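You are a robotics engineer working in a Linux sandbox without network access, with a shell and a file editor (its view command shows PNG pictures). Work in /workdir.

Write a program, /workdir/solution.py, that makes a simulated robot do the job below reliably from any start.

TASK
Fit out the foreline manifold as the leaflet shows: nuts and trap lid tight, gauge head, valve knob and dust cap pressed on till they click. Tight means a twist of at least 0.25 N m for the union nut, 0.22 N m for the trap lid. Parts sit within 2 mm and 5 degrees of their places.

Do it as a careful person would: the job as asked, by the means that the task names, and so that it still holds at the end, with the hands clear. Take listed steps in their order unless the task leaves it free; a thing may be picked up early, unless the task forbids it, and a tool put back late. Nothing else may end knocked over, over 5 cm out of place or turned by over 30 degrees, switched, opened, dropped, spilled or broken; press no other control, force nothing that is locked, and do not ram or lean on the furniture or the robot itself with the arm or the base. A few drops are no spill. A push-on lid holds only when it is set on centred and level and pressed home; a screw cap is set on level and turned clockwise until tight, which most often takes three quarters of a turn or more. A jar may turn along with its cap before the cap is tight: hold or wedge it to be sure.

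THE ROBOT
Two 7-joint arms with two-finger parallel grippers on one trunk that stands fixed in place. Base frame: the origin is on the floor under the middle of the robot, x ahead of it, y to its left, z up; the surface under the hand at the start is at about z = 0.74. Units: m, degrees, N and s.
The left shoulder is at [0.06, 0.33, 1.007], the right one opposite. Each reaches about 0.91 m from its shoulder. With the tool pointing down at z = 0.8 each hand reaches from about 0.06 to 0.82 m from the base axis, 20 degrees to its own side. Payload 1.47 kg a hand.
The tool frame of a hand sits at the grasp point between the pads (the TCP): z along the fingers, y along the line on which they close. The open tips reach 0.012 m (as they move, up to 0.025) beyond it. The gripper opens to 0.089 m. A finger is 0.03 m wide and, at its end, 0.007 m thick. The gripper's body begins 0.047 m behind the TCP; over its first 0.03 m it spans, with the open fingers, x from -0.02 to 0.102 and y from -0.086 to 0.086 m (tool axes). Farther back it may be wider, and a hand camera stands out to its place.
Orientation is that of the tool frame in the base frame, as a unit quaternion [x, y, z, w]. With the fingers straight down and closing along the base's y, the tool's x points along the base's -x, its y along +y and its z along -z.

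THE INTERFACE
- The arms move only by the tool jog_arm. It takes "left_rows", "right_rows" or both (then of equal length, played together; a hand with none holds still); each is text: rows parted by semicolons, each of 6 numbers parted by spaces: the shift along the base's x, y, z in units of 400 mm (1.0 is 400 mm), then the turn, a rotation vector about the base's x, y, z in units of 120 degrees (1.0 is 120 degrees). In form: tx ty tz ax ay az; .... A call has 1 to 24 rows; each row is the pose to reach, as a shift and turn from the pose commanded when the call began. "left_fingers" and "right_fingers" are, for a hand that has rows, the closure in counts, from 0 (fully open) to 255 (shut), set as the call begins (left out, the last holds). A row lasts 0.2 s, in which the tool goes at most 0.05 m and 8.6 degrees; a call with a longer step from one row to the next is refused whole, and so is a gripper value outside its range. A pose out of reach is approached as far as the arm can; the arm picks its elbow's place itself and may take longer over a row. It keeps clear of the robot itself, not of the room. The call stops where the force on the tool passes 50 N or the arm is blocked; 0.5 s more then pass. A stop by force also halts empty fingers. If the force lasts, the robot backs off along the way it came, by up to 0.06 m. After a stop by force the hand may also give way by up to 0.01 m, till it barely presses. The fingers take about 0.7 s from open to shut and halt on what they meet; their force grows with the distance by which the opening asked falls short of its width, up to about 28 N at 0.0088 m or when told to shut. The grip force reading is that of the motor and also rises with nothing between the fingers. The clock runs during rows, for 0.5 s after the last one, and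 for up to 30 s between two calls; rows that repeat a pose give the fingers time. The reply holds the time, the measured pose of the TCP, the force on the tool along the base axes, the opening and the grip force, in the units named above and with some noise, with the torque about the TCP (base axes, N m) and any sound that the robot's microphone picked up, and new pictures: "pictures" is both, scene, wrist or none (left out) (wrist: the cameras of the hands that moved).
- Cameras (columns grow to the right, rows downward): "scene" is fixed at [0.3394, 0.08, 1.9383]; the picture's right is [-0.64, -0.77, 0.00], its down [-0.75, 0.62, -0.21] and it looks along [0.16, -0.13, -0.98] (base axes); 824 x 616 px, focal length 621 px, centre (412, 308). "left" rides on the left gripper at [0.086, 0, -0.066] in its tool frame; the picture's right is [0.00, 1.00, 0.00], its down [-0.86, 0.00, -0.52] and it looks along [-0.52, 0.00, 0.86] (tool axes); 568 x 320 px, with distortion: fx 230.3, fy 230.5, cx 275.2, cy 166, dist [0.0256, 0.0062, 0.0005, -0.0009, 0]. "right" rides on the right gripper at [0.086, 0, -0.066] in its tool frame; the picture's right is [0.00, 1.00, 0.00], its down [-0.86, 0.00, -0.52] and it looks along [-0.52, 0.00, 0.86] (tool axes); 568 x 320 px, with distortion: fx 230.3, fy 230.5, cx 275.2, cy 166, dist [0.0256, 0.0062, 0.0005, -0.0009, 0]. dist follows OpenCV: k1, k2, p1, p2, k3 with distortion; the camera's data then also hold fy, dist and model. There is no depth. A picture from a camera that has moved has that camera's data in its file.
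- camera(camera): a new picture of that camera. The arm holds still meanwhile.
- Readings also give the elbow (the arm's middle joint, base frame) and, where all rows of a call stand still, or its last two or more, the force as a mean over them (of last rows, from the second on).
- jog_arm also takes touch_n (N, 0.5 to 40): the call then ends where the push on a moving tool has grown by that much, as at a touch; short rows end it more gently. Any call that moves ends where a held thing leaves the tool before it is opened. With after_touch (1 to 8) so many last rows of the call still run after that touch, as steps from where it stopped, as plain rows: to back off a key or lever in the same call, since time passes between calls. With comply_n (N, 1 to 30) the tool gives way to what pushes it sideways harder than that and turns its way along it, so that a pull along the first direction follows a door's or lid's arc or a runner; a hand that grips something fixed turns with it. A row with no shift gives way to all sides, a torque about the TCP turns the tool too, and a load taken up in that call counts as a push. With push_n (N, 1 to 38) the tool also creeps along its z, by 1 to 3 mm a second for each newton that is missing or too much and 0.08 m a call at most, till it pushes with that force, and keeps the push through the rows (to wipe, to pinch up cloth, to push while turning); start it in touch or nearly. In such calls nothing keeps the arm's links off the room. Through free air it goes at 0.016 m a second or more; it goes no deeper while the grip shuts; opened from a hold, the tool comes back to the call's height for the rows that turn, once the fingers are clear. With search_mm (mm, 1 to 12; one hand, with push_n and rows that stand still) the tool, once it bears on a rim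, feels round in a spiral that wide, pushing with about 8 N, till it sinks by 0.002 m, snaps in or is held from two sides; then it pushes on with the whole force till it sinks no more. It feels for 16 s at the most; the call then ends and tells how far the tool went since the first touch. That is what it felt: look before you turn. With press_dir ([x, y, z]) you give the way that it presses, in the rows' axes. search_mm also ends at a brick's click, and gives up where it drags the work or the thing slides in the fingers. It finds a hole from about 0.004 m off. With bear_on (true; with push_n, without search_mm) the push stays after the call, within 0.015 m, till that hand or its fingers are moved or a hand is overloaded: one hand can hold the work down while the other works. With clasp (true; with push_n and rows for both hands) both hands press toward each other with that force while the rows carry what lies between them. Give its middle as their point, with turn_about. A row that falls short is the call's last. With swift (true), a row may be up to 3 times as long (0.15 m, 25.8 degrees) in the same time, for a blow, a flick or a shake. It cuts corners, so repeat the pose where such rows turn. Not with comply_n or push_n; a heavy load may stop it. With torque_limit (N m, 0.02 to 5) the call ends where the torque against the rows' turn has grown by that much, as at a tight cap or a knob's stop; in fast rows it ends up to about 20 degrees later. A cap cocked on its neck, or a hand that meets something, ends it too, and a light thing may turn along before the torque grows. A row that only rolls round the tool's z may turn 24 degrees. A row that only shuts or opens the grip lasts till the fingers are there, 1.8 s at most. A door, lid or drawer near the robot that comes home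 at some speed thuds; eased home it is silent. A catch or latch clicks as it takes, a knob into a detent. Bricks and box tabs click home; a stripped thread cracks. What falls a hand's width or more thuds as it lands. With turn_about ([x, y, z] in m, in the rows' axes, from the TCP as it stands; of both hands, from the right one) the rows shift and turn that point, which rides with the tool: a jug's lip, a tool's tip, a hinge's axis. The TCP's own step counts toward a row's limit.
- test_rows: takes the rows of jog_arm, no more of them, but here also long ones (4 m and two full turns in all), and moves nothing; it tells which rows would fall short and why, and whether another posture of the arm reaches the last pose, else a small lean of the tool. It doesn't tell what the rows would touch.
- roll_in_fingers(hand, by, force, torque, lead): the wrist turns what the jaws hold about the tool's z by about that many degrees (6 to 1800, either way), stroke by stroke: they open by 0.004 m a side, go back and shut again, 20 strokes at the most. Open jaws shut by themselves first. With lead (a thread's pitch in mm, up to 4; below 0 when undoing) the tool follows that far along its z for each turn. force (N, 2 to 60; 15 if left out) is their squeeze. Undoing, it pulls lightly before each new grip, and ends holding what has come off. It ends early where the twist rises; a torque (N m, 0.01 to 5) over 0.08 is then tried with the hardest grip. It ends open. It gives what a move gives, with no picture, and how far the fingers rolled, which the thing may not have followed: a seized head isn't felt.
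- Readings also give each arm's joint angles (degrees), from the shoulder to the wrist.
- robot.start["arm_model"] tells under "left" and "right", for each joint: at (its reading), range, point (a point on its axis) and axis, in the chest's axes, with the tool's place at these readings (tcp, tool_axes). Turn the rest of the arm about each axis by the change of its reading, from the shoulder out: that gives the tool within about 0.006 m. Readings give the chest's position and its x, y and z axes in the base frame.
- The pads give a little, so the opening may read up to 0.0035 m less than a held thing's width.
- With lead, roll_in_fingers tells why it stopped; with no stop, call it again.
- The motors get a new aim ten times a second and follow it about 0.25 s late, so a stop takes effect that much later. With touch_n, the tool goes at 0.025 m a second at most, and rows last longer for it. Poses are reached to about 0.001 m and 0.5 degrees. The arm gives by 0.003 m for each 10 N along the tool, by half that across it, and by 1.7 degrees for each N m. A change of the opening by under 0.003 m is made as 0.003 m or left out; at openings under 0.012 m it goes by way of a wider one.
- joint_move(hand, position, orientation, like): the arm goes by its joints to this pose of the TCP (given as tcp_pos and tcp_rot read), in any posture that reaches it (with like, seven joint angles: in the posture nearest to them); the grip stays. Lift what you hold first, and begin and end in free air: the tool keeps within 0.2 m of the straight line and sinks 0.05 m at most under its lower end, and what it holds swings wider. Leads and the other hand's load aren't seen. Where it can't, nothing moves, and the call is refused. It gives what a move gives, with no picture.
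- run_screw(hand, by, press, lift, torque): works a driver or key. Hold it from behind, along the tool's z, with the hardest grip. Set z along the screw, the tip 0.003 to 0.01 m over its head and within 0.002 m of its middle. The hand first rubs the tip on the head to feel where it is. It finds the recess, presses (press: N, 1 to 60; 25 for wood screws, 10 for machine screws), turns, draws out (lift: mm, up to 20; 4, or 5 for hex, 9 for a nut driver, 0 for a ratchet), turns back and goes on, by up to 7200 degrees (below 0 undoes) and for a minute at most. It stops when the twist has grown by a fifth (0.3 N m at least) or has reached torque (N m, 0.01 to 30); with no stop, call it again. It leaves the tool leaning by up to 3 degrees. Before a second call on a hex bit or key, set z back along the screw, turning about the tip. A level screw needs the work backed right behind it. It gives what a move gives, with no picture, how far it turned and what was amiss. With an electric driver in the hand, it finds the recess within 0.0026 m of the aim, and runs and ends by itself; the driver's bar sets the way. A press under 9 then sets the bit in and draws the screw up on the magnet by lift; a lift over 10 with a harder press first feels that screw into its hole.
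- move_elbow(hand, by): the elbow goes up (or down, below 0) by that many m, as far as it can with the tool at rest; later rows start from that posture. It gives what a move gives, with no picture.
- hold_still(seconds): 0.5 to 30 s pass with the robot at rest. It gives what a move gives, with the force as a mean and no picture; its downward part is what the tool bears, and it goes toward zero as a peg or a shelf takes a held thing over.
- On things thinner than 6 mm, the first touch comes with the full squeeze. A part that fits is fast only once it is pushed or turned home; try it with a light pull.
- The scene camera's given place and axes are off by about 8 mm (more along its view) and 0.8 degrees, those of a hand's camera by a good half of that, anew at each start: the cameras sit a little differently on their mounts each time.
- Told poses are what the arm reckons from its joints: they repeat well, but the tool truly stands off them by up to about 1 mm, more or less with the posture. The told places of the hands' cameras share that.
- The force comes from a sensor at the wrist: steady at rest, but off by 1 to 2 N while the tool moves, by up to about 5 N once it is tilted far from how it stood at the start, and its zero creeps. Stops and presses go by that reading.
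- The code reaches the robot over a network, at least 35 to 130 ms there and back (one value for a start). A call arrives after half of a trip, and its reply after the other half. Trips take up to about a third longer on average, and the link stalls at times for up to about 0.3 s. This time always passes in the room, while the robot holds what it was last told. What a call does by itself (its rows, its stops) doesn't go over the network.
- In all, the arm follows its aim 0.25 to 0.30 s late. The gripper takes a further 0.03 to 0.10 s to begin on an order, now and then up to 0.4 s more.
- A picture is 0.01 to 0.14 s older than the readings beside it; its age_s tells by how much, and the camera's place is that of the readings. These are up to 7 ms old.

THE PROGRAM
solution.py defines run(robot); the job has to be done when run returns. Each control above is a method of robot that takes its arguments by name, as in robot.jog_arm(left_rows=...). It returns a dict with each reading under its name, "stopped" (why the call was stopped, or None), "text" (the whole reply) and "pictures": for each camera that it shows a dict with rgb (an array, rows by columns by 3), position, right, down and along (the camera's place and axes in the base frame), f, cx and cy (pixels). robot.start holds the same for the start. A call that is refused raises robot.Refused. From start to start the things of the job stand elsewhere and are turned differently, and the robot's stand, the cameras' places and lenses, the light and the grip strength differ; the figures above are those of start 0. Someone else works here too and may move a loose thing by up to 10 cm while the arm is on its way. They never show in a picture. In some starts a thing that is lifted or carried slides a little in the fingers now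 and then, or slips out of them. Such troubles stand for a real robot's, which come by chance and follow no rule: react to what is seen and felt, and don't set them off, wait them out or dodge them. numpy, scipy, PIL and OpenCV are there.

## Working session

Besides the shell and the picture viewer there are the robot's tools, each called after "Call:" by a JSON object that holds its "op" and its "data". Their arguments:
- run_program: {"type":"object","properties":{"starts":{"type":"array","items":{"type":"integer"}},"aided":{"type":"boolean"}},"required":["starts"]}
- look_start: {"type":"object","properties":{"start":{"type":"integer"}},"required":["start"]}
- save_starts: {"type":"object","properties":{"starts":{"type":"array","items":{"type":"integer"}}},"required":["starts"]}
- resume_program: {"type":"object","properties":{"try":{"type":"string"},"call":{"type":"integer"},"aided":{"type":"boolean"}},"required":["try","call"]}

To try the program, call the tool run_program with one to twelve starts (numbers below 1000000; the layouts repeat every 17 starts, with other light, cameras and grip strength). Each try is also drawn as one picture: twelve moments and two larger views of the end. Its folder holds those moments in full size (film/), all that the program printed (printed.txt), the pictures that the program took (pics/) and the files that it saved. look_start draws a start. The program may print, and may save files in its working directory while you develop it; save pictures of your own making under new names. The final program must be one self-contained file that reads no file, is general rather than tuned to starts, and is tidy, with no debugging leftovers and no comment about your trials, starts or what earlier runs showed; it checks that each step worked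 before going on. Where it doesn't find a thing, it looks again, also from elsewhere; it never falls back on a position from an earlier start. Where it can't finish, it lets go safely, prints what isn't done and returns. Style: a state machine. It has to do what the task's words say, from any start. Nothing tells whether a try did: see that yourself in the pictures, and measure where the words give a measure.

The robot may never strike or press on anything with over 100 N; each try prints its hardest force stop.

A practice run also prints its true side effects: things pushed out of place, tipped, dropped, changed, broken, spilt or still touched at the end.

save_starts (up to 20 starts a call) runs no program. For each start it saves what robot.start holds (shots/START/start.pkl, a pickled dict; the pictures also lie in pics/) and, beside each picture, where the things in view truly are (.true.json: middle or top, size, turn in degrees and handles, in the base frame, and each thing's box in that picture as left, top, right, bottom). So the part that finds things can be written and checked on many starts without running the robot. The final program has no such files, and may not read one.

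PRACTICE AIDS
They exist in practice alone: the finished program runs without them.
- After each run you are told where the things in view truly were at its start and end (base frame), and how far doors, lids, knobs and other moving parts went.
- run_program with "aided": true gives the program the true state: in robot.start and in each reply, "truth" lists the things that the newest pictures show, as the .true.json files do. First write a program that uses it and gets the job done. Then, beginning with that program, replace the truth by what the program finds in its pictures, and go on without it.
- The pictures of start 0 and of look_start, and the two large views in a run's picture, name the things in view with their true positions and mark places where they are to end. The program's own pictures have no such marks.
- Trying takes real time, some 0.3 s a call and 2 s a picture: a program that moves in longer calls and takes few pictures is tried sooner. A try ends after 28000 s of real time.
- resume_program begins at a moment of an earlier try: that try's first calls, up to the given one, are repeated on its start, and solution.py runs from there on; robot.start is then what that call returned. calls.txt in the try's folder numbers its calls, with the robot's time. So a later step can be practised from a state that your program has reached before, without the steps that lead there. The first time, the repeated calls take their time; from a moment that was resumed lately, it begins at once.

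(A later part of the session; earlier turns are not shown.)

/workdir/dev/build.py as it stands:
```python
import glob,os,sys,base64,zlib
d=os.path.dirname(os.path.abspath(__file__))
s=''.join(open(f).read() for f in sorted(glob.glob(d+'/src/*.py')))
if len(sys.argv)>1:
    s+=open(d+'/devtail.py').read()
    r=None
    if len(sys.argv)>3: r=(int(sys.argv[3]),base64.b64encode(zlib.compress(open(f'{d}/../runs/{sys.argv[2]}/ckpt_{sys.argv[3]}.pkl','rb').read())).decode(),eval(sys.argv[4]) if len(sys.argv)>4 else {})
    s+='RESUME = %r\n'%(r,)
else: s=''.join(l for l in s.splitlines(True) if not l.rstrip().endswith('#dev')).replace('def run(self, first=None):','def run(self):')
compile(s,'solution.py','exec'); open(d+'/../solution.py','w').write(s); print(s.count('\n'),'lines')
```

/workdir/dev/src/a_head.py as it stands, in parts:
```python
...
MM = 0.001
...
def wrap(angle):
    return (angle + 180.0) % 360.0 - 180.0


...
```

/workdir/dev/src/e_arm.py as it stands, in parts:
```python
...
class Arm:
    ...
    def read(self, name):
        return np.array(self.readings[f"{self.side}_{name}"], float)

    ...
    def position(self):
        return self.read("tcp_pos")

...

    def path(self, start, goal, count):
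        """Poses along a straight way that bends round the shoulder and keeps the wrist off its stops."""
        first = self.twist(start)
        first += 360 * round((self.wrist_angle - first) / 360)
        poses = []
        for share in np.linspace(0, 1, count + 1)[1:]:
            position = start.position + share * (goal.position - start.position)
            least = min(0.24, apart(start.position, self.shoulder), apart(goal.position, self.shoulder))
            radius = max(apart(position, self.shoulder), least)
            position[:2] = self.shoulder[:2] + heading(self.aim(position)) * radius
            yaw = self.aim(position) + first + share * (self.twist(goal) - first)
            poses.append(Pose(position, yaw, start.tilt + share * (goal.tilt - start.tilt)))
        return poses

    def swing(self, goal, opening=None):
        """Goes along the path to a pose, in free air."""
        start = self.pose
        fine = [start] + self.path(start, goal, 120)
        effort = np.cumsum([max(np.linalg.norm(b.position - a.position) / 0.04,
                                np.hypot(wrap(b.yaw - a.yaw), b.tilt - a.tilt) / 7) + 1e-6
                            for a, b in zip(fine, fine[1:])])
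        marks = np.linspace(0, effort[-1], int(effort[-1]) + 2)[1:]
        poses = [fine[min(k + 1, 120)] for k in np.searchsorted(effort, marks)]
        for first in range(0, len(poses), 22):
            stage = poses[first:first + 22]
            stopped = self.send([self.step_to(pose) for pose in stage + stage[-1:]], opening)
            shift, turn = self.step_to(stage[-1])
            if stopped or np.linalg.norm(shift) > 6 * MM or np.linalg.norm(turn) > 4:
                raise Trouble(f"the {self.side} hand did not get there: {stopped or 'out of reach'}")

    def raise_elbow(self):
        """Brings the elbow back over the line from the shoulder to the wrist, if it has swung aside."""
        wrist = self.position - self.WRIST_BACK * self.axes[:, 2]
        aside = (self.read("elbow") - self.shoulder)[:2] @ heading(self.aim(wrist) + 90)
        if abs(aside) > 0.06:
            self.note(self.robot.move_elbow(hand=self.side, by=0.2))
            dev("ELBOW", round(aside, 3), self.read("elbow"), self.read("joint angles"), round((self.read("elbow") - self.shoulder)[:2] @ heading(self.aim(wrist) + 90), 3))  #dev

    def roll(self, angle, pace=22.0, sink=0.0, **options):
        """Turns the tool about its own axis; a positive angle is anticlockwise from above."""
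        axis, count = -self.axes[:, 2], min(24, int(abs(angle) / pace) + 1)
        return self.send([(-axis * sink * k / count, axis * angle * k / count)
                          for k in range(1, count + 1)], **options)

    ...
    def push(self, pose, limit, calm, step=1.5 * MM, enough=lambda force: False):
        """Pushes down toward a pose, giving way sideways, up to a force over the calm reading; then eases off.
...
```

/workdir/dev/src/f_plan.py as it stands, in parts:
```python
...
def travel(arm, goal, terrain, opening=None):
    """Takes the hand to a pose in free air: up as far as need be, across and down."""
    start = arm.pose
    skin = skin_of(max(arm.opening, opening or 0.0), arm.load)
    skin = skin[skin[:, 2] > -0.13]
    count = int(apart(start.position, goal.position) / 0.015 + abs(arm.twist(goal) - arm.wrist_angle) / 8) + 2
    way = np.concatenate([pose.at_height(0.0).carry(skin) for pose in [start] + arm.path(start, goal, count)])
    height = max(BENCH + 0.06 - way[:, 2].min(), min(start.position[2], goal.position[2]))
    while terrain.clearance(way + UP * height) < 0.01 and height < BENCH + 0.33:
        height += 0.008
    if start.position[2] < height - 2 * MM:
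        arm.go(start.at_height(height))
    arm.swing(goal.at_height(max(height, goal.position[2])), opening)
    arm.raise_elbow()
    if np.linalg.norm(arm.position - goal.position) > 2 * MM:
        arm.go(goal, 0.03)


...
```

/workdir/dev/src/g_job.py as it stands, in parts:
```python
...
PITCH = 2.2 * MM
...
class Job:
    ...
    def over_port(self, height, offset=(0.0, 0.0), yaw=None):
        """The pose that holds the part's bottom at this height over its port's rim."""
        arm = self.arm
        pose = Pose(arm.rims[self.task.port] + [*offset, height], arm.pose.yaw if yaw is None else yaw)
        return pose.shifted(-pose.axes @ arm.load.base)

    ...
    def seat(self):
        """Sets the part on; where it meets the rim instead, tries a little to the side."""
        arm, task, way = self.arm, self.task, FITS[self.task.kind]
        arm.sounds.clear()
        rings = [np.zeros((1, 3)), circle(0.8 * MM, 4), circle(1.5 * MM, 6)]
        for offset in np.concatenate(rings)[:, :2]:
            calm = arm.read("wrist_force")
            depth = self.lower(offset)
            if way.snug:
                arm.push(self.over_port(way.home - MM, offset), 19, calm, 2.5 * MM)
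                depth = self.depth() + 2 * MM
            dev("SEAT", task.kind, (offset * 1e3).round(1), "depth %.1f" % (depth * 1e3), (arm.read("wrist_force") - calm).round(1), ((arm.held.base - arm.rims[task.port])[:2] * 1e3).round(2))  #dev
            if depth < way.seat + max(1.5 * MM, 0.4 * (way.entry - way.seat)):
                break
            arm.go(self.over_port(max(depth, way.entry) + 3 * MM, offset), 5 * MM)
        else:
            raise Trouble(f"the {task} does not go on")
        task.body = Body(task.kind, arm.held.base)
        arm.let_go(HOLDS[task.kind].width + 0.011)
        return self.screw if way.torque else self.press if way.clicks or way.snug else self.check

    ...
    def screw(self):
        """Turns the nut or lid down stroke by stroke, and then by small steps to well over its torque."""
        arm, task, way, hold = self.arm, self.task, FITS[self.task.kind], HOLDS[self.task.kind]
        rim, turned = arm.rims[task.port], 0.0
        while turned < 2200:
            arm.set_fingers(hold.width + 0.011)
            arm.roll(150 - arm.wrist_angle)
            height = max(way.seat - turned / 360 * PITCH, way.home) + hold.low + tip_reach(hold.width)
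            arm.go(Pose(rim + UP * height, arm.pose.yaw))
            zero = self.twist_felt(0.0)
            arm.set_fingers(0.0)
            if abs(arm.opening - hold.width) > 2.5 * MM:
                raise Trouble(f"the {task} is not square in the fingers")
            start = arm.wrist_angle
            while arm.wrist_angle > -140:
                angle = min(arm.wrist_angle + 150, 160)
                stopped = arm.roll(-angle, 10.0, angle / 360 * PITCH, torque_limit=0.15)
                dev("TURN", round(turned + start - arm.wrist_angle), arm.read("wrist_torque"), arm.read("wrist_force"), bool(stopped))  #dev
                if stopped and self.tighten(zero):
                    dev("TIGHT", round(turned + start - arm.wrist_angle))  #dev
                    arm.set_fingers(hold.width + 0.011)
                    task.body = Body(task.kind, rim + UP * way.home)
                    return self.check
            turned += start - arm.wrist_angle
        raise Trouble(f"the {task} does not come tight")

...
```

```bash
cd /workdir/runs; grep -v "STATE\|SEEN\|PUSH\|PORT\|TURN\|NUDGE\|RIM\|LEVEL" 014_start8/log.txt | cut -c1-150 | head -170
```

```text
   2   10.1 HIDDEN [1.0, 0.0]
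   4   13.8 MANIFOLD Manifold(origin=array([ 0.4125, -0.1325,  0.74  ]), angle=0.0) 1.6960414528846741 Leaflet(origin=array([ 0.5805, -0.1215,  0.74  
  10   28.1 CAL1 right 11 0.15215381015994467 [-0.0012 -0.0008 -0.0035  0.0011  0.0036  0.0017] Manifold(origin=array([ 0.4261, -0.1305,  0.7399]), an
  20   43.1 TEXT ['right hand out of reach, approached as far as the arm can: row 1']
  20   43.1 ELBOW -0.145 [ 0.169  -0.3211  1.2839] [-19.1  14.5  57.5 127.9 -16.8  45.5 -78.1] -0.059
  50   84.1 CAL2 right 31 0.2114943436844925 [-0.0015 -0.0005 -0.0046  0.0003  0.0067 -0.0077] Manifold(origin=array([ 0.4249, -0.1303,  0.7407]), ang
  53   89.7 TEXT ['right hand out of reach, approached as far as the arm can: row 1']
  53   89.7 ELBOW -0.081 [-0.06   -0.232   1.2609] [-42.2 -41.4  -8.3 133.6  -5.6  87.5 -83. ] -0.042
  57  101.0 TEXT ['left hand out of reach, approached as far as the arm can: row 1']
  57  101.0 ELBOW -0.076 [0.1099 0.165  1.25  ] [ 84.9  27.2 -42.5  94.6  20.2  66.1 -13.5] -0.067
  60  107.4 TEXT ['left hand out of reach, approached as far as the arm can: row 1']
  60  107.4 ELBOW -0.106 [0.1251 0.181  1.256 ] [ 75.9  24.  -30.7  95.1  13.3  64.6 101.7] -0.045
  61  108.2 CAL1 left 11 0.09821047965212415 [-0.0003  0.0023 -0.0001 -0.0008  0.0025  0.0014] Manifold(origin=array([ 0.4229, -0.1301,  0.7399]), ang
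  79  133.2 TEXT ['left hand out of reach, approached as far as the arm can: row 1']
  79  133.2 ELBOW -0.074 [0.13   0.1441 1.229 ] [ 77.3  32.8 -30.9  96.8  19.7  55.8  77.3] -0.06
  93  152.9 CAL2 left 23 0.2610092879619117 [-0.0003  0.0011 -0.0011 -0.0073  0.0028 -0.    ] Manifold(origin=array([ 0.4232, -0.13  ,  0.7404]), angl
  93  152.9 LEAFLET Leaflet(origin=array([ 0.5932, -0.1211,  0.74  ]), angle=3.9707548934958847) 0.649003803730011 [ 0.0018 -0.0054  0.0098 -0.0003  0
  93  152.9 CHOSE drying cartridge on the trap port left [0.3191 0.1232 0.74  ] yaw 31 tilt 0 clr 20.8 cost 3.8  
  96  162.0 AGAIN [-0.1 -1.7  0. ] 0.021357020871592934
 102  171.7 HELD drying cartridge w 0.0127 x 0.27 y 0.74 0.52
 105  176.7 SLID [ 0.34 -0.43 -1.61] shift 0.87 lean 0.4 q 0.61
 105  176.7 PRINT setback: the drying cartridge has slid in the fingers
 107  179.6 TEXT ['left hand out of reach, approached as far as the arm can: row 1']
 107  179.6 ELBOW 0.08 [0.0429 0.4111 1.293 ] [ 59.6 -24.1 -30.3 151.2 -15.3  51.2 122.7] 0.062
 111  186.7 DOWN True [0.349  0.1694 0.7401]
 113  189.6 CHOSE drying cartridge on the trap port left [0.349  0.1694 0.74  ] yaw 81 tilt 0 clr 30.8 cost 3.8  
 115  191.7 AGAIN [-1.5  0.5  0. ] 0.032351512115128045
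 121  201.6 HELD drying cartridge w 0.0127 x 0.04 y 0.98 0.6
 124  205.7 SLID [-0.52  0.36  0.47] shift 0.39 lean 1.2 q 0.66
 146  227.0 SEAT drying cartridge [0. 0.] depth -32.2 [ 2.  -1.3 -1. ] [-0.21  0.19]
 158  239.5 PRESSED drying cartridge depth -33.8 []
 162  244.4 CHECK drying cartridge [-0.8   0.57 -0.06] lean 0.2 q 0.64
 162  244.4 PRINT done: drying cartridge on the trap port
 162  244.4 CHOSE large ring on the trap port left [0.243  0.1659 0.74  ] yaw 58 tilt 0 clr 15.7 cost 4.1  
 165  248.9 AGAIN [0.3 0.5 0. ] 0.015478995090692144
 171  265.3 HELD large ring w 0.0484 x 0.07 y 0.95 0.58
 174  269.8 SLID [-0.22 -0.07  0.74] shift 0.38 lean 1.2 q 0.62
 178  276.1 SEAT large ring [0. 0.] depth -3.0 [-0.1 -0.2  0.4] [ 0.39 -0.37]
 182  280.3 CHECK large ring [-0.88  0.06 -0.16] lean 0.2 q 0.72
 182  280.3 PRINT done: large ring on the trap port
 182  280.3 CHOSE small ring on the gauge port left [0.5136 0.0619 0.74  ] yaw 49 tilt 0 clr 20.2 cost 4.1  
 185  285.0 AGAIN [-0. -0.  0.] 0.020260468903339886
 191  295.0 HELD small ring w 0.0347 x 0.07 y 0.94 0.55
 195  303.4 SLID [-1.13 -0.18  1.55] shift 0.32 lean 0.8 q 0.43
 198  307.5 SEAT small ring [0. 0.] depth -0.8 [0.1 0.3 0.4] [ 0.45 -0.1 ]
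 202  312.0 SEAT small ring [0.8 0. ] depth -1.6 [ 0.3 -0.3 -0.2] [1.15 0.3 ]
 206  316.2 CHECK small ring [ 0.12  0.65 -0.13] lean 0.9 q 0.72
 206  316.2 PRINT done: small ring on the gauge port
 206  316.2 CHOSE small ring on the vent port left [ 0.2456 -0.2713  0.74  ] yaw -93 tilt 0 clr 29.3 cost 3.8  
 209  320.9 AGAIN [1.3 0.3 0. ] 0.031035628013844713
 215  333.6 HELD small ring w 0.0353 x 0.99 y -0.90 0.55
 218  337.9 SLID [-1.17 -0.27  0.75] shift 0.45 lean 1.6 q 0.57
 221  342.3 SEAT small ring [0. 0.] depth -2.2 [ 0.5 -0.4  0.8] [0.31 0.21]
 225  346.5 CHECK small ring [-0.41  0.77 -0.01] lean 0.8 q 0.71
 225  346.5 PRINT done: small ring on the vent port
 225  346.5 CHOSE small ring on the spare port left [0.4353 0.1412 0.74  ] yaw -57 tilt 0 clr 20.1 cost 4.0  
 229  351.9 AGAIN [0.8 0.1 0. ] 0.02021829801551601
 235  361.1 HELD small ring w 0.0344 x 0.32 y -0.41 0.53
 239  367.2 SLID [-0.11 -0.02  0.74] shift 0.45 lean 1.4 q 0.57
 242  371.7 SEAT small ring [0. 0.] depth -1.8 [ 0.3 -0.3  0.4] [0.42 0.21]
 246  375.9 CHECK small ring [-0.22  0.18 -0.  ] lean 0.8 q 0.70
 246  375.9 PRINT done: small ring on the spare port
 246  375.9 CHOSE small ring on the pump port right [ 0.2362 -0.4471  0.74  ] yaw 36 tilt 0 clr 22.8 cost 6.8  
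 250  384.8 TEXT ['left hand out of reach, approached as far as the arm can: row 1']
 250  384.8 ELBOW 0.107 [-0.0921  0.2628  1.254 ] [-29.1 -43.5 -16.6 133.3 -11.4  88.9 -12.9] 0.086
 253  389.3 AGAIN [ 2.7 -0.5  0. ] 0.02276769044709251
 259  400.2 HELD small ring w 0.0347 x -0.31 y 0.04 0.54
 262  406.4 SLID [-0.93 -0.25  0.9 ] shift 0.27 lean 1.8 q 0.51
 265  410.9 SEAT small ring [0. 0.] depth -2.9 [-0.2 -0.1  0.4] [ 0.01 -0.23]
 269  415.3 CHECK small ring [-0.41 -0.06 -0.31] lean 0.5 q 0.70
 269  415.3 PRINT done: small ring on the pump port
 269  415.3 CHOSE gauge tube on the gauge port right [ 0.3611 -0.397   0.74  ] yaw 87 tilt 0 clr 22.4 cost 3.8  
 271  420.3 AGAIN [2.1 0.3 0. ] 0.020676023416622356
 277  429.8 HELD gauge tube w 0.0239 x -0.37 y 0.67 0.46
 280  434.7 SLID [-0.19  0.31  0.32] shift 0.35 lean 1.3 q 0.49
 283  439.3 SEAT gauge tube [0. 0.] depth 5.5 [-0.2 -0.2  1.4] [0.47 0.4 ]
 287  443.9 CHECK gauge tube [ 0.36  0.8  -0.18] lean 0.2 q 0.55
 287  443.9 PRINT done: gauge tube on the gauge port
 287  443.9 CHOSE valve housing on the vent port right [ 0.3439 -0.2043  0.74  ] yaw 24 tilt 0 clr 9.7 cost 6.7  
 290  448.9 AGAIN [ 1.7 -0.8  0. ] 0.008800554966648593
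 296  458.1 HELD valve housing w 0.0239 x 0.34 y 0.11 0.43
 299  463.1 SLID [ 0.35 -0.33  0.97] shift 1.09 lean 0.7 q 0.54
 299  463.1 PRINT setback: the valve housing has slid in the fingers
 304  472.4 DOWN True [ 0.3186 -0.4147  0.7407]
 306  475.3 CHOSE valve housing on the vent port right [ 0.3186 -0.4147  0.74  ] yaw 92 tilt 0 clr 62.7 cost 3.8  
 308  477.2 AGAIN [-0.5  0.5  0. ] 0.06306032477687265
 314  486.3 HELD valve housing w 0.0239 x 0.02 y 0.56 0.47
 317  490.9 SLID [-0.78  0.02  0.81] shift 0.06 lean 0.7 q 0.54
 320  495.5 SEAT valve housing [0. 0.] depth 5.5 [0.2 0.1 1.5] [-0.09  0.78]
 324  500.1 CHECK valve housing [-0.37  0.52 -0.02] lean 0.7 q 0.58
 324  500.1 PRINT done: valve housing on the vent port
 324  500.1 CHOSE blanking stopper on the spare port right [ 0.5112 -0.1461  0.74  ] yaw 42 tilt 0 clr 8.6 cost 8.9  
 327  504.7 AGAIN [ 1.9 -0.3  0. ] 0.008290137235607689
 334  514.8 HELD blanking stopper w 0.0201 x -0.13 y 0.19 0.36
 337  519.3 SLID [-0.33 -0.14  1.02] shift 0.55 lean 1.1 q 0.39
 340  524.1 SEAT blanking stopper [0. 0.] depth 5.1 [-0.2 -0.8  0.6] [0.22 0.22]
 344  528.5 CHECK blanking stopper [-0.27  0.93 -0.54] lean 1.1 q 0.59
 344  528.5 PRINT done: blanking stopper on the spare port
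 344  528.5 CHOSE hose nozzle on the pump port right [ 0.5181 -0.3496  0.74  ] yaw 98 tilt 0 clr 18.9 cost 3.8  
 347  532.3 AGAIN [1.9 0.5 0. ] 0.018702395009102802
 353  541.5 HELD hose nozzle w 0.0236 x -0.46 y 0.40 0.48
 356  545.3 SLID [ 0.56 -0.13 -0.21] shift 0.26 lean 0.4 q 0.44
 359  550.0 SEAT hose nozzle [0. 0.] depth 4.8 [-0.2 -0.3  0.6] [ 0.28 -0.12]
 363  554.6 CHECK hose nozzle [-0.12  0.65  0.04] lean 0.3 q 0.48
 363  554.6 PRINT done: hose nozzle on the pump port
 363  554.6 CHOSE trap lid on the trap port right [ 0.452  -0.4639  0.74  ] yaw 101 tilt 0 clr 17.4 cost 4.7  
 365  557.4 AGAIN [1.1 0.9 0. ] 0.017216113655456194
 371  566.8 HELD trap lid w 0.0577 x 0.33 y 0.43 0.49
 375  574.0 SLID [-0.08 -0.18 -0.2 ] shift 0.29 lean 0.3 q 0.52
 379  579.8 SEAT trap lid [0. 0.] depth -2.6 [0.7 0.  1.6] [0.74 0.3 ]
 406  639.0 TIGHT 1026
 410  643.2 CHECK trap lid [0.14 0.45 0.07] lean 0.4 q 0.37
 410  643.2 PRINT done: trap lid on the trap port
 410  643.2 CHOSE union nut on the gauge port right [0.2837 0.0333 0.74  ] yaw -32 tilt 0 clr 22.4 cost 4.0  
 413  647.6 AGAIN [ 2.  -1.7  0. ] 0.022718180941784866
 419  657.4 HELD union nut w 0.0505 x 0.62 y -0.43 0.49
 422  662.8 SLID [-0.58 -0.25  0.63] shift 0.28 lean 0.7 q 0.52
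 428  672.2 SEAT union nut [0. 0.] depth -2.3 [ 1.1 -0.1  0.9] [0.71 0.38]
 454  731.1 TIGHT 1035
 458  735.7 CHECK union nut [-0.02  0.07 -0.18] lean 0.8 q 0.60
 458  735.7 PRINT done: union nut on the gauge port
 458  735.7 CHOSE union nut on the vent port right [0.5554 0.1686 0.74  ] yaw 85 tilt 0 clr 15.1 cost 4.7  
 461  742.0 AGAIN [ 1.4 -0.9  0. ] 0.013646759823924742
 467  751.5 HELD union nut w 0.0505 x 0.63 y 0.51 0.41
 471  758.1 SLID [-1.16  0.18  0.93] shift 0.23 lean 0.6 q 0.52
 477  767.4 SEAT union nut [0. 0.] depth -2.2 [0.  0.3 0.9] [0.45 0.2 ]
 503  825.5 TIGHT 1066
 507  830.2 CHECK union nut [-0.18  0.01 -0.22] lean 0.7 q 0.58
 507  830.2 PRINT done: union nut on the vent port
 507  830.2 CHOSE union nut on the spare port right [0.3564 0.2719 0.74  ] yaw -26 tilt 0 clr 19.8 cost 4.0  
 510  835.8 AGAIN [3.  1.7 0. ] 0.03005782550401974
 516  845.6 HELD union nut w 0.0521 x 0.94 y -0.40 0.44
 520  852.9 SLID [-0.77 -0.17  0.28] shift 0.41 lean 0.1 q 0.50
 525  860.5 SEAT union nut [0. 0.] depth -2.6 [ 0.  -0.2  0.3] [ 0.54 -0.39]
 551  919.8 TIGHT 1077
 555  924.7 CHECK union nut [ 0.14 -0.04 -0.29] lean 1.2 q 0.61
 555  924.7 PRINT done: union nut on the spare port
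 555  924.7 CHOSE union nut on the pump port right [ 0.5082 -0.0337  0.74  ] yaw 23 tilt 0 clr 7.4 cost 9.9  
 559  930.1 AGAIN [-0.1 -0.   0. ] 0.0074735312149731
 565  939.6 HELD union nut w 0.0521 x -0.41 y -0.04 0.46
 568  946.6 SLID [ 0.56  0.21 -0.41] shift 0.25 lean 0.9 q 0.51
 574  955.9 SEAT union nut [0. 0.] depth -1.6 [0.1 0.8 0.7] [-0.22  0.02]
 601 1016.1 TIGHT 1071
 605 1020.8 CHECK union nut [-0.4   0.03 -0.18] lean 1.1 q 0.59
 605 1020.8 PRINT done: union nut on the pump port
 605 1020.8 CHOSE gauge head on the gauge port right [ 0.3025 -0.0592  0.74  ] yaw -62 tilt 0 clr 26.0 cost 4.1  
 608 1025.4 AGAIN [0.2 0.3 0. ] 0.02583985541752859
 614 1034.7 HELD gauge head w 0.0400 x -0.29 y -0.38 0.42
 617 1039.1 SLID [ 0.85  0.31 -0.54] shift 0.39 lean 0.3 q 0.50
 620 1043.2 SEAT gauge head [0. 0.] depth 56.8 [0.9 0.8 0.7] [-0.16  0.45]
 624 1047.4 SEAT gauge head [0.8 0. ] depth 56.5 [-0.2  0.9  0.4] [0.64 0.86]
 628 1051.9 SEAT gauge head [0.  0.8] depth 55.5 [0.2 0.5 1.7] [0.54 0.86]
 632 1056.4 SEAT gauge head [-0.8  0. ] depth 56.2 [1.1 0.8 0. ] [0.39 0.7 ]
 636 1060.7 SEAT gauge head [-0.  -0.8] depth 55.7 [0.8 0.7 0.3] [0.49 0.8 ]
 640 1065.0 SEAT gauge head [1.5 0. ] depth 56.7 [-0.6 -0.1  0.3] [0.84 0.25]
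 644 1069.3 SEAT gauge head [0.8 1.3] depth 56.2 [-0.3 -0.4  0.8] [0.54 0.35]
 648 1073.8 SEAT gauge head [-0.7  1.3] depth 55.4 [ 2.5 -1.5  1.1] [0.39 0.81]
 652 1078.3 SEAT gauge head [-1.5  0. ] depth 56.5 [0.4 0.1 0.7] [-1.46 -0.24]
 656 1082.8 SEAT gauge head [-0.8 -1.3] depth 56.6 [-0.1  0.2  0.6] [-0.56 -1.65]
 660 1087.5 SEAT gauge head [ 0.8 -1.3] depth 55.6 [-0.2  1.3 -0.1] [ 0.49 -0.2 ]
 661 1088.3 PRINT setback: the gauge head on the gauge port does not go on
 667 1098.4 DOWN True [ 0.2886 -0.0549  0.7417]
 669 1101.3 CHOSE gauge head on the gauge port right [ 0.2886 -0.0549  0.74  ] yaw -60 tilt 0 clr 38.3 cost 3.8  
 671 1103.3 AGAIN [-1.9  0.8  0. ] 0.04024336111151208
 677 1113.0 HELD gauge head w 0.0397 x 0.06 y -0.29 0.46
 680 1117.4 SLID [ 0.95  0.12 -0.52] shift 0.33 lean 0.1 q 0.52
 683 1121.3 SEAT gauge head [0. 0.] depth 57.0 [ 0.1 -0.2  0.2] [0.4 0.1]
 687 1125.8 SEAT gauge head [0.8 0. ] depth 56.6 [0.4 1.4 0. ] [0.75 1.34]
 691 1130.0 SEAT gauge head [0.  0.8] depth 56.6 [ 0.7  0.3 -0.3] [0.64 1.36]
 695 1134.4 SEAT gauge head [-0.8  0. ] depth 56.5 [1.6 2.4 0.6] [0.34 0.94]
```

```bash
cd /workdir/runs; for s in 2 10; do grep -v "SEEN\|PUSH\|PORT\|TURN\|NUDGE\|RIM\|LEVEL" 014_start$s/log.txt | cut -c1-170 | grep -B12 -A3 -m1 "steps farther"; tail -4 014_start$s/calls.log | cut -c1-330; done; grep "TURN\|NUDGE" 014_start8/log.txt | head -34 | cut -c1-120; grep REAL 014_start*/log.txt
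```

```text
 270  387.9 STATE carry small ring on the spare port left
 274  394.5 SLID [0.2  0.11 0.03] shift 0.21 lean 1.5 q 0.55
 274  394.5 STATE seat small ring on the spare port left
 277  398.8 SEAT small ring [0. 0.] depth -2.0 [-0.4 -0.2 -0.1] [0.18 0.58]
 278  399.7 STATE check small ring on the spare port left
 281  402.8 CHECK small ring [ 0.18 -0.05 -0.01] lean 0.7 q 0.72
 281  402.8 PRINT done: small ring on the spare port
 281  402.8 STATE choose small ring on the spare port left
 281  402.8 CHOSE small ring on the pump port right [ 0.6417 -0.0776  0.74  ] yaw 153 tilt 0 clr 16.2 cost 8.9  
 281  402.8 STATE approach small ring on the pump port left
 284  409.8 TEXT ['left hand out of reach, approached as far as the arm can: row 1']
 284  409.8 ELBOW 0.092 [-0.068  0.24   1.26 ] [-38.7 -41.7 -10.7 133.5  -7.   87.9 -39. ] 0.054
 284  409.8 PRINT setback: row 1 steps farther than a row can; nothing moved
 284  409.8 STATE recover small ring on the pump port right
 284  409.8 STATE choose small ring on the pump port right
 284  409.8 CHOSE small ring on the pump port right [ 0.6417 -0.0776  0.74  ] yaw 153 tilt 0 clr 16.2 cost 5.9  
283 408.7 jog_arm {'left_rows': 20} [0.2147, 0.5512, 1.0767] [0.998, 0.066, 0.0, 0.002] [0.7, 0.5, -0.1] [-0.05, 0.1, -0.02] 0.0704 [-27.3, -43.6, -17.9, 133.2, -12.1, 89.2, -32.7] [-0.0949, 0.2678, 1.2538] 
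284 409.8 move_elbow {'hand': 'left', 'by': 0.2} [0.215, 0.5509, 1.0765] [0.998, 0.065, 0.0, 0.002] [0.4, -0.2, 0.1] [0.03, 0.06, -0.01] 0.0704 [-38.7, -41.7, -10.7, 133.5, -7.0, 87.9, -39.0] [-0.068, 0.24, 1.26] ['left hand out of reach, approached as far as the arm can: row 1']
285 414.1 jog_arm {'right_rows': 1, 'right_fingers': 134} [0.2151, -0.5508, 1.0765] [-0.309, 0.951, 0.002, -0.001] [-0.1, -0.1, -0.3] [-0.01, -0.02, 0.0] 0.042 [-31.7, -42.7, -15.0, 133.3, -10.2, 88.6, 101.4] [-0.0839, -0.257, 1.257] 
286 415.1 jog_arm {'left_rows': 1, 'left_fingers': 18} [0.2149, 0.5509, 1.0766] [0.998, 0.065, 0.0, 0.002] [0.1, 0.1, 0.1] [0.0, 0.02, -0.01] 0.0824 [-38.6, -41.8, -10.8, 133.5, -7.0, 87.9, -39.0] [-0.0691, 0.24, 1.2599] 
 107  202.1 STATE carry drying cartridge on the trap port left
 110  206.3 SLID [ 0.25 -0.14 -1.18] shift 0.56 lean 0.1 q 0.60
 110  206.3 STATE seat drying cartridge on the trap port left
 133  227.3 SEAT drying cartridge [0. 0.] depth -32.1 [ 3.5 -1.6  0.2] [ 0.17 -0.58]
 134  228.8 STATE press drying cartridge on the trap port left
 147  241.4 PRESSED drying cartridge depth -33.5 []
 148  242.6 STATE check drying cartridge on the trap port left
 151  245.8 CHECK drying cartridge [-0.51  0.39  0.04] lean 0.1 q 0.60
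 151  245.8 PRINT done: drying cartridge on the trap port
 151  245.8 STATE choose drying cartridge on the trap port left
 151  245.8 CHOSE large ring on the trap port left [0.5982 0.1115 0.74  ] yaw -172 tilt 0 clr 20.2 cost 7.9  
 151  245.8 STATE approach large ring on the trap port left
 151  245.8 PRINT setback: row 1 steps farther than a row can; nothing moved
 151  245.8 STATE recover large ring on the trap port left
 151  245.8 STATE choose large ring on the trap port left
 151  245.8 CHOSE large ring on the trap port left [0.5982 0.1115 0.74  ] yaw -172 tilt 0 clr 20.2 cost 7.9  
152 249.2 jog_arm {'right_rows': 1, 'right_fingers': 63} [0.2156, -0.551, 1.0772] [-0.587, 0.81, 0.002, -0.002] [1.0, -0.3, 0.0] [0.05, 0.15, -0.02] 0.0669 [-47.7, -40.7, -4.6, 133.3, -3.2, 87.6, 57.0] [-0.045, -0.221, 1.2631] 
153 250.2 jog_arm {'left_rows': 1, 'left_fingers': 19} [0.6735, 0.0812, 0.8613] [0.705, 0.709, 0.001, 0.0] [0.0, 0.6, 0.2] [-0.08, -0.01, 0.0] 0.0821 [8.7, 46.1, 21.1, 70.0, -16.5, 66.7, 120.6] [0.2991, 0.2742, 1.1751] 
154 251.2 jog_arm {'left_rows': 2} [0.6739, 0.081, 0.877] [0.705, 0.709, 0.0, -0.001] [-0.1, 0.3, 0.2] [-0.04, 0.0, 0.01] 0.0821 [9.0, 45.5, 21.1, 68.2, -16.0, 69.1, 120.3] [0.2979, 0.273, 1.1771] 
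155 255.7 jog_arm {'left_rows': 19} [0.2148, 0.5509, 1.0773] [0.301, 0.954, -0.001, 0.002] [0.3, 0.0, 0.4] [0.0, 0.04, 0.01] 0.0821 [-41.1, -41.7, -9.3, 133.5, -5.8, 87.7, 97.2] [-0.0631, 0.234, 1.2601] 
 385  590.5 TURN 150 [ 0.24 -0.04  0.03] [3.  3.3 0.6] False
 386  594.1 TURN 287 [-0.01 -0.25  0.03] [ 0.  -3.6  1.3] False
 391  605.7 TURN 437 [ 0.27 -0.11  0.02] [2.4 0.1 1.6] False
 392  609.1 TURN 565 [-0.06 -0.2   0.03] [ 1.9 -1.3  4. ] False
 397  620.5 TURN 715 [ 0.14 -0.31  0.03] [1.6 4.  1.1] False
 398  624.0 TURN 842 [0.35 0.06 0.03] [-0.9 -0.8  1.5] False
 403  635.3 TURN 992 [ 0.29 -0.14  0.01] [3.3 4.1 0.8] False
 404  636.9 TURN 1024 [ 0.24  0.11 -0.78] [-1.9 -0.2  2.5] True
 405  638.0 NUDGE -48.0 0.14 [-0.1 -0.6  1.5]
 406  639.0 NUDGE -49.5 0.44 [-1.  -0.6  1.8]
 434  684.1 TURN 153 [0.6  0.22 0.01] [2.  1.  1.2] False
 435  687.6 TURN 287 [-0.02 -0.3   0.04] [-0.2 -4.   4.5] False
 440  699.3 TURN 440 [0.22 0.03 0.04] [1.7 1.2 2.6] False
 441  702.8 TURN 573 [0.3  0.05 0.04] [1.8 0.9 2.7] False
 446  714.0 TURN 726 [ 0.37 -0.18  0.03] [5.5 2.1 0.8] False
 447  717.4 TURN 858 [0.05 0.16 0.01] [ 0.6 -3.3  1.6] False
 452  728.6 TURN 1011 [ 0.39 -0.11  0.02] [4.6 1.3 0.8] False
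 453  730.0 TURN 1035 [ 0.36  0.18 -0.3 ] [-0.4  0.5  3.4] True
 454  731.1 NUDGE -38.4 0.52 [ 0.4 -1.5  1.7]
 483  778.2 TURN 159 [0.35 0.22 0.03] [2.  0.6 1.4] False
 484  781.9 TURN 299 [ 0.16 -0.43 -0.04] [-1.7 -1.4  3.1] False
 489  793.2 TURN 457 [ 0.12 -0.01 -0.02] [ 0.3 -0.3  1.7] False
 490  796.7 TURN 595 [ 0.14 -0.07 -0.01] [-0.7 -0.5  1.7] False
 495  807.8 TURN 754 [0.56 0.11 0.03] [ 3.  -0.2  1.3] False
 496  811.5 TURN 891 [-0.18 -0.15  0.02] [ 1.1 -3.5  2.1] False
 501  823.3 TURN 1050 [-0.02 -0.15 -0.02] [2.2 0.9 1.8] False
 502  824.5 TURN 1066 [ 0.07 -0.14 -0.61] [1.1 0.2 1.4] True
 503  825.5 NUDGE -27.6 0.44 [ 0.3 -2.   1.5]
 531  872.4 TURN 160 [ 0.35  0.14 -0.03] [ 0.2 -1.2  1.5] False
 532  876.4 TURN 300 [ 0.22 -0.07  0.01] [-0.5 -1.1  1.2] False
 537  887.6 TURN 460 [0.54 0.11 0.02] [ 0.6 -0.8  4.4] False
 538  891.1 TURN 599 [0.24 0.02 0.02] [ 0.8 -0.9  4.6] False
 543  902.6 TURN 759 [ 0.11 -0.02 -0.05] [ 2.5 -3.1  1.4] False
 544  906.0 TURN 899 [ 0.3   0.04 -0.03] [ 0.4 -1.6  0.9] False
014_start10/log.txt: 155  255.7 REAL 254.54935812950134
014_start2/log.txt: 286  415.1 REAL 405.5612735748291
014_start8/log.txt:1296 1883.9 REAL 2635.905021905899
```

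```bash
cd /workdir/dev
python - <<'E'
def sub(f,a,b,n=1):
    s=open(f).read(); assert a in s,(f,a); open(f,'w').write(s.replace(a,b,n))
e='src/e_arm.py'
sub(e,'def path(self, start, goal, count):','def path(self, start, goal, shares):')
sub(e,'for share in np.linspace(0, 1, count + 1)[1:]:\n            position','for share in shares:\n            position')
s=open(e).read(); i=s.index('        start = self.pose\n        fine ='); j=s.index('        for first in range(0, len(poses), 22)')
s=s[:i]+'''        start, shares = self.pose, np.linspace(0, 1, 120)
        fine = self.path(start, goal, shares)
        effort = np.cumsum([0] + [max(np.linalg.norm(b.position - a.position) / 0.04,
                                      np.hypot(wrap(b.yaw - a.yaw), b.tilt - a.tilt) / 7) + 1e-6
                                  for a, b in zip(fine, fine[1:])])
        poses = self.path(start, goal, np.interp(np.linspace(0, effort[-1], int(effort[-1]) + 2)[1:], effort, shares))
'''+s[j:]
s=s.replace('if abs(aside) > 0.06:','if abs(aside) > 0.11:')
open(e,'w').write(s)
sub('src/f_plan.py','[start] + arm.path(start, goal, count)','arm.path(start, goal, np.linspace(0, 1, count))')
g='src/g_job.py'
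sub(g,'''            if way.snug:
                arm.push(self.over_port(way.home - MM, offset), 19, calm, 2.5 * MM)
                depth = self.depth() + 2 * MM
''','''            if way.snug or way.clicks:
                over = arm.position[2] - depth
                depth = arm.push(self.over_port(way.home - MM, offset), 18, calm, 2 * MM) - over
''')
sub(g,'if depth < way.seat + max(1.5 * MM, 0.4 * (way.entry - way.seat)):','if depth < (way.entry - 3 * MM if way.snug or way.clicks else way.seat + 1.5 * MM):')
sub(g,'''                angle = min(arm.wrist_angle + 150, 160)
                stopped = arm.roll(-angle, 10.0, angle / 360 * PITCH, torque_limit=0.15)
''','''                free = (way.seat - way.home) / PITCH * 360 - 100 - (turned + start - arm.wrist_angle)
                pace = 10.0 if free > 10 else 2.0
                angle = min(arm.wrist_angle + 150, 16 * pace, max(free, 32))
                stopped = arm.roll(-angle, pace, angle / 360 * PITCH, torque_limit=0.15)
''')
E
python build.py dev 014_start8 605
```

```text
1805 lines
```

Call:
{"op": "resume_program", "data": {"try": "014_start8", "call": 605, "aided": true}}

```text
start 8: the program ran to its end; ended at 1251 s after 170 calls; force stops 1, the hardest at 50 N; side effects: none; picture: runs/015_start8/film.png
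truly, at the start (base frame, m): small centring ring middle [0.438, 0.141, 0.745], turned 44.0 degrees; gauge tube middle [0.363, -0.396, 0.766], turned -72.0 degrees; small centring ring middle [0.248, -0.272, 0.745], turned 56.0 degrees; valve housing middle [0.346, -0.205, 0.763], turned -107.0 degrees; small centring ring middle [0.516, 0.062, 0.745], turned 57.0 degrees; blanking stopper middle [0.513, -0.146, 0.756], turned -42.0 degrees; small centring ring middle [0.239, -0.447, 0.745], turned 164.0 degrees; hose nozzle middle [0.52, -0.349, 0.765], turned -119.0 degrees; drying cartridge middle [0.321, 0.121, 0.763], turned 31.0 degrees; large centring ring middle [0.245, 0.166, 0.745], turned 83.0 degrees; union nut middle [0.557, 0.169, 0.752], turned -108.0 degrees; union nut middle [0.286, 0.032, 0.752], turned -47.0 degrees; union nut middle [0.36, 0.274, 0.752], turned 123.0 degrees; union nut middle [0.508, -0.033, 0.752], turned -94.0 degrees; gauge head middle [0.303, -0.059, 0.758], turned -13.0 degrees; valve knob middle [0.338, -0.296, 0.748], turned 27.0 degrees
truly, at the end (base frame, m): gauge tube middle [0.425, -0.049, 0.821], turned -70.0 degrees; valve housing middle [0.424, -0.129, 0.818], turned -42.0 degrees; blanking stopper middle [0.425, -0.209, 0.811], turned 6.0 degrees; union nut middle [0.425, -0.13, 0.793], turned -102.0 degrees; union nut middle [0.425, -0.05, 0.793], turned -103.0 degrees; union nut middle [0.425, -0.21, 0.793], turned 65.0 degrees; gauge head middle [0.425, -0.049, 0.855], turned -40.0 degrees; valve knob middle [0.424, -0.129, 0.839], turned 104.0 degrees; dust cap middle [0.425, -0.29, 0.837], turned 41.0 degrees; trap lid middle [0.425, 0.032, 0.819], turned 98.0 degrees; yellow plug middle [0.232,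 0.394, 0.746], turned 0.0 degrees
done 18;  setback: the valve knob is not as it was seen | setback: the valve knob has slid in the fingers | the manifold is fitted out
```

```bash
cd /workdir/runs; grep -v "STATE\|SEEN\|PORT\|TURN\|NUDGE\|RIM\|LEVEL" 015_start8/log.txt | cut -c1-130 | head -130; grep -n "stopped" 015_start8/calls.log | grep -v "as much as" | cut -c1-400
```

```text
 605    0.0 CHOSE gauge head on the gauge port right [ 0.3025 -0.0592  0.74  ] yaw -62 tilt 0 clr 26.0 cost 4.1  
 608 1025.4 AGAIN [-0.2  0.5  0. ] 0.02627545643900233
 614 1034.5 HELD gauge head w 0.0400 x 0.32 y -0.33 0.45
 617 1039.0 SLID [ 0.48 -0.34 -0.62] shift 0.37 lean 0.2 q 0.52
 620 1043.3 PUSH [0.7 1.  1.3] [ -0.5  -1.  -11.9] [0. 0. 0.] []
 621 1044.1 PUSH [0.5 1.6 4. ] [ -0.5  -0.9 -11.5] [-0.2 -0.4 -1.6] []
 622 1045.0 PUSH [1.  2.7 5.1] [ -0.6  -0.8 -11.1] [-0.6 -0.7 -3.2] []
 623 1045.8 PUSH [0.1 2.2 7.7] [ -0.5  -1.2 -10.1] [-0.8 -1.2 -4.2] []
 624 1046.6 PUSH [0.6 2.8 8.4] [-0.4 -1.  -9. ] [-1.  -1.5 -5.1] []
 625 1047.5 PUSH [-0.9  1.6 12.4] [-0.3 -1.1 -8.3] [-1.1 -1.9 -6.4] []
 626 1048.3 PUSH [-0.4  2.8 14.2] [-0.1 -1.  -8. ] [-1.2 -2.3 -8.1] []
 627 1049.2 PUSH [-2.9  2.4 17.7] [-0.4 -1.2 -7.5] [-1.6 -2.7 -9.6] []
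 628 1050.0 PUSH [-1.9  2.5 18.8] [-0.3 -1.4 -7.1] [ -2.1  -3.4 -11.2] []
 629 1051.5 SEAT gauge head [0. 0.] depth 51.1 [ 1.5  2.7 -0.4] [0.59 1.28]
 634 1058.0 PUSH [-0.4 -0.1  0.6] [ -0.6   0.3 -10.1] [0. 0. 0.] []
 635 1058.8 PUSH [ 0.9 -1.3  2.9] [ -0.3   0.1 -10.2] [-0.1 -0.  -1.6] []
 636 1059.7 PUSH [ 0.3 -2.4  6.5] [ -0.1   0.1 -10.2] [ 0.  -0.2 -3.1] []
 637 1060.5 PUSH [-1.6 -2.6  8.6] [ -0.3  -0.1 -10.1] [-0.2 -0.6 -4.5] []
 638 1061.3 PUSH [-1.  -3.1 11.7] [ -0.3  -0.  -10.1] [-0.5 -0.9 -6. ] []
 639 1062.2 PUSH [-1.8 -3.4 13.5] [ -0.3  -0.  -10.1] [-0.8 -1.3 -7.5] []
 640 1063.0 PUSH [-1.9 -2.9 16.5] [ -0.4   0.1 -10. ] [-1.3 -1.6 -8.9] []
 641 1063.9 PUSH [-1.4 -2.  18.2] [ -0.4   0.2 -10. ] [ -1.8  -1.8 -10.4] []
 642 1064.7 PUSH [-1.2 -3.1 20.9] [-0.4 -0.  -9.7] [ -2.2  -2.1 -11.6] []
 643 1065.8 TEXT ['heard: snap', 'stops so far: 1, the hardest at 50 N', 'stopped in row 1 (right hand): the force on the tool pas
 644 1067.3 PRESSED gauge head depth 46.9 ['heard: snap']
 648 1071.9 CHECK gauge head [-0.11  1.87  0.42] lean 0.9 q 0.53
 648 1071.9 PRINT done: gauge head on the gauge port
 648 1071.9 CHOSE valve knob on the vent port right [ 0.3364 -0.2959  0.74  ] yaw 157 tilt 0 clr 18.4 cost 8.0  
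 652 1083.6 AGAIN [ 1.4 -0.9  0. ] []
 652 1083.6 PRINT setback: the valve knob is not as it was seen
 652 1083.6 CHOSE valve knob on the vent port left [ 0.3378 -0.2968  0.74  ] yaw -176 tilt 0 clr 36.0 cost 8.0  
 658 1100.3 AGAIN [-1.9  0.5  0. ] 0.03778270569533776
 664 1109.3 HELD valve knob w 0.0335 x -0.39 y 0.25 0.43
 667 1115.2 SLID [-3.22  0.48  1.5 ] shift 1.41 lean 1.5 q 0.60
 667 1115.2 PRINT setback: the valve knob has slid in the fingers
 672 1124.0 DOWN True [ 0.2886 -0.0704  0.7403]
 674 1126.7 CHOSE valve knob on the vent port left [ 0.2886 -0.0704  0.74  ] yaw -90 tilt 0 clr 44.0 cost 3.8  
 676 1128.7 AGAIN [-1.1  1.6  0. ] 0.044964182925215306
 682 1138.0 HELD valve knob w 0.0335 x -0.23 y -0.49 0.56
 685 1142.1 SLID [-1.37  0.02  1.35] shift 0.03 lean 1.5 q 0.67
 689 1147.4 PUSH [0.  0.5 0.9] [ 0.2 -0.6 -9.4] [0. 0. 0.] []
 690 1148.3 PUSH [-0.5  1.7  4.2] [-0.  -0.4 -9.5] [-0.1 -0.1 -2.1] []
 691 1149.1 PUSH [-1.7  2.6  7. ] [-0.  -0.4 -9.5] [-0.2 -0.1 -4.1] []
 692 1150.0 PUSH [-3.   3.8 10.3] [-0.  -0.4 -9.5] [-0.4 -0.  -6.1] []
 693 1150.8 PUSH [-2.   3.5 11.9] [ 0.3 -0.3 -9.3] [-0.4  0.3 -7.9] []
 694 1151.7 PUSH [-2.4  2.8 11.8] [ 0.2  1.1 -7.8] [-0.6  1.9 -8.4] []
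 695 1152.5 PUSH [0.6 0.  7.8] [-0.2  0.2 -3.5] [-1.2  2.  -6.1] []
 696 1153.5 PUSH [-0.3  1.7 10.9] [-0.2  0.2 -3.5] [-1.3  2.2 -8.1] []
 697 1154.3 PUSH [-2.1  3.2 14.6] [-0.2  0.2 -3.5] [ -1.4   2.5 -10.1] []
 698 1155.2 PUSH [-1.7  3.5 17.2] [-0.3  0.3 -3.4] [ -1.9   3.1 -12. ] []
 699 1156.0 PUSH [-1.3  1.6 19. ] [-0.2  0.2 -3.3] [ -2.2   3.6 -13.9] []
 700 1157.5 SEAT valve knob [0. 0.] depth 43.3 [0.7 0.  0.5] [ 0.28 -0.18]
 705 1163.9 PUSH [-0.3 -0.2  1.6] [ 0.1  0.5 -5.9] [0. 0. 0.] []
 706 1164.8 PUSH [-1.  -0.1  5.1] [ 0.  -0.3 -5.9] [-0.1 -0.5 -1.5] []
 707 1165.6 PUSH [0.4 0.4 6.5] [-0.6  0.6 -6. ] [-0.8  0.2 -3.1] []
 708 1166.5 PUSH [-0.4  0.5  7.4] [-0.6  0.5 -6.1] [-1.1  0.5 -4.7] []
 709 1167.3 PUSH [0.7 0.  9.7] [-0.5  0.6 -6.1] [-1.4  1.  -6.2] []
 710 1168.1 PUSH [-0.3 -0.5 10.9] [-0.6  0.5 -6. ] [-1.7  1.3 -7.6] []
 711 1169.0 PUSH [ 0.3 -0.5 13.2] [-0.6  0.4 -6. ] [-2.1  1.4 -9.1] []
 712 1169.8 PUSH [-0.2  0.  14.8] [-0.6  0.4 -6. ] [ -2.4   1.6 -10.6] []
 713 1170.7 PUSH [-0.1 -0.3 16.7] [-0.6  0.7 -6. ] [ -2.7   2.2 -12.1] []
 714 1171.5 PUSH [-0.1  0.9 18.3] [-0.7  0.7 -5.9] [ -3.2   2.6 -13.5] []
 715 1172.4 PUSH [ 0.1  0.4 20.5] [-0.6  0.8 -5.9] [ -3.5   3.2 -15. ] []
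 716 1173.2 PUSH [ 0.6 -1.  21.6] [-0.4  0.7 -5.9] [ -3.7   3.7 -16.5] []
 717 1174.1 PUSH [ 0.  -0.4 24.1] [-0.4  0.8 -5.9] [ -3.8   4.1 -18. ] []
 718 1175.0 PUSH [-0.4  0.5 25.8] [-0.5  0.9 -5.8] [ -4.1   4.7 -19.4] []
 719 1175.8 TEXT ['heard: snap', 'stops so far: 1, the hardest at 50 N']
 719 1175.8 PUSH [-0.1  0.5 27. ] [-0.3  0.5 -4.8] [ -4.3   4.9 -19.9] ['heard: snap']
 720 1177.3 PRESSED valve knob depth 41.8 ['heard: snap']
 724 1181.9 CHECK valve knob [-0.54  0.86 -0.24] lean 1.0 q 0.64
 724 1181.9 PRINT done: valve knob on the vent port
 724 1181.9 CHOSE dust cap on the pump port right [ 0.2311 -0.1596  0.74  ] yaw 35 tilt 0 clr 26.0 cost 6.8  
 727 1189.7 TEXT ['left hand out of reach, approached as far as the arm can: row 1', 'stops so far: 1, the hardest at 50 N']
 727 1189.7 ELBOW 0.143 [-0.0241  0.2041  1.263 ] [-56.1 -40.7   0.9 133.5   0.5  87.3 -35.7] -0.004
 729 1194.4 TEXT ['right hand out of reach, approached as far as the arm can: row 1', 'stops so far: 1, the hardest at 50 N']
 729 1194.4 ELBOW 0.154 [-0.0919 -0.4091  1.2499] [ 31.6 -44.9  13.8 165.9  11.4  58.7   0.8] 0.052
 731 1196.7 AGAIN [ 1.5 -0.5  0. ] 0.026096163071022388
 737 1205.4 HELD dust cap w 0.0205 x -0.37 y 0.04 0.62
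 741 1211.5 SLID [-0.11 -0.07 -0.17] shift 0.22 lean 1.2 q 0.71
 746 1219.2 PUSH [0.1 0.3 0.7] [-0.3  0.3 -0.9] [0. 0. 0.] []
 747 1220.0 PUSH [-0.1 -1.1  4.2] [-0.2  0.3 -0.9] [-0.1  0.2 -2. ] []
 748 1220.9 PUSH [-3.3 -3.5  9.6] [-0.3  0.3 -0.8] [-0.3  0.3 -3.9] []
 749 1221.8 PUSH [-4.  -2.4 13.2] [-0.4  0.4 -0.8] [-1.   0.2 -5.9] []
 750 1222.7 PUSH [-4.8 -3.7 17.2] [-0.4  0.3 -0.7] [-1.8  0.  -7.8] []
 751 1223.6 PUSH [-6.  -2.2 20.8] [-0.3  0.4 -0.7] [-2.5 -0.1 -9.8] []
 752 1225.0 SEAT dust cap [0. 0.] depth 35.7 [0.  0.5 0.8] [ 0.37 -0.36]
 757 1231.2 PUSH [-0.3 -0.2  0.5] [-0.4 -0.  -5.3] [0. 0. 0.] []
 758 1232.0 PUSH [-1.2 -1.   5.1] [-0.3 -0.4 -5.2] [-0.2 -0.4 -1.4] []
 759 1232.9 PUSH [-0.9  0.4  5.9] [-0.5 -0.1 -5.1] [-0.7 -0.5 -2.8] []
 760 1233.7 PUSH [-0.8 -0.6  7.7] [-0.5 -0.2 -5. ] [-1.  -0.6 -4.2] []
 761 1234.5 PUSH [-2.2 -1.  11.6] [-0.6 -0.1 -4.9] [-1.5 -0.7 -5.6] []
 762 1235.4 PUSH [-0.7 -0.4 12.6] [-0.4 -0.1 -4.9] [-1.9 -0.9 -7.1] []
 763 1236.2 PUSH [-2.4 -0.6 16.4] [-0.7 -0.2 -4.6] [-2.5 -1.2 -8.3] []
 764 1237.1 PUSH [-1.2  0.2 17.7] [-0.6 -0.2 -4.6] [-3.1 -1.4 -9.8] []
 765 1238.0 PUSH [-1.9 -0.1 19.8] [-0.7 -0.2 -4.5] [ -3.7  -1.5 -11.2] []
 766 1238.8 TEXT ['heard: snap', 'stops so far: 1, the hardest at 50 N']
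 766 1238.8 PUSH [-3.5  0.  22.5] [-0.3 -0.1 -3.6] [ -3.9  -1.5 -11.8] ['heard: snap']
 767 1240.3 PRESSED dust cap depth 35.6 ['heard: snap']
 771 1244.9 CHECK dust cap [-0.08  0.79 -0.15] lean 0.3 q 0.74
 771 1244.9 PRINT done: dust cap on the pump port
 774 1250.3 TEXT ['right hand out of reach, approached as far as the arm can: row 1', 'stops so far: 1, the hardest at 50 N']
 774 1250.3 ELBOW -0.143 [-0.0879 -0.2611  1.2559] [-30.2 -42.9 -16.  133.1 -10.8  88.9 -66. ] -0.082
 775 1251.3 PRINT the manifold is fitted out
 775 1251.3 REAL 312.6828353404999
38:643 1065.8 jog_arm {'right_rows': 1} [0.4251, -0.0495, 0.8974] [0.708, -0.706, -0.002, 0.0] [0.3, -1.9, 2.5] [0.17, 0.11, 0.0] 0.0 [4.5, 3.7, 33.4, 125.3, -2.4, 51.7, 129.2] [0.12, -0.296, 1.2971] ['heard: snap', 'stops so far: 1, the hardest at 50 N', 'stopped in row 1 (right hand): the force on the tool passed its limit at 50 N (the readings are from after the stop); the commanded pose is now
```

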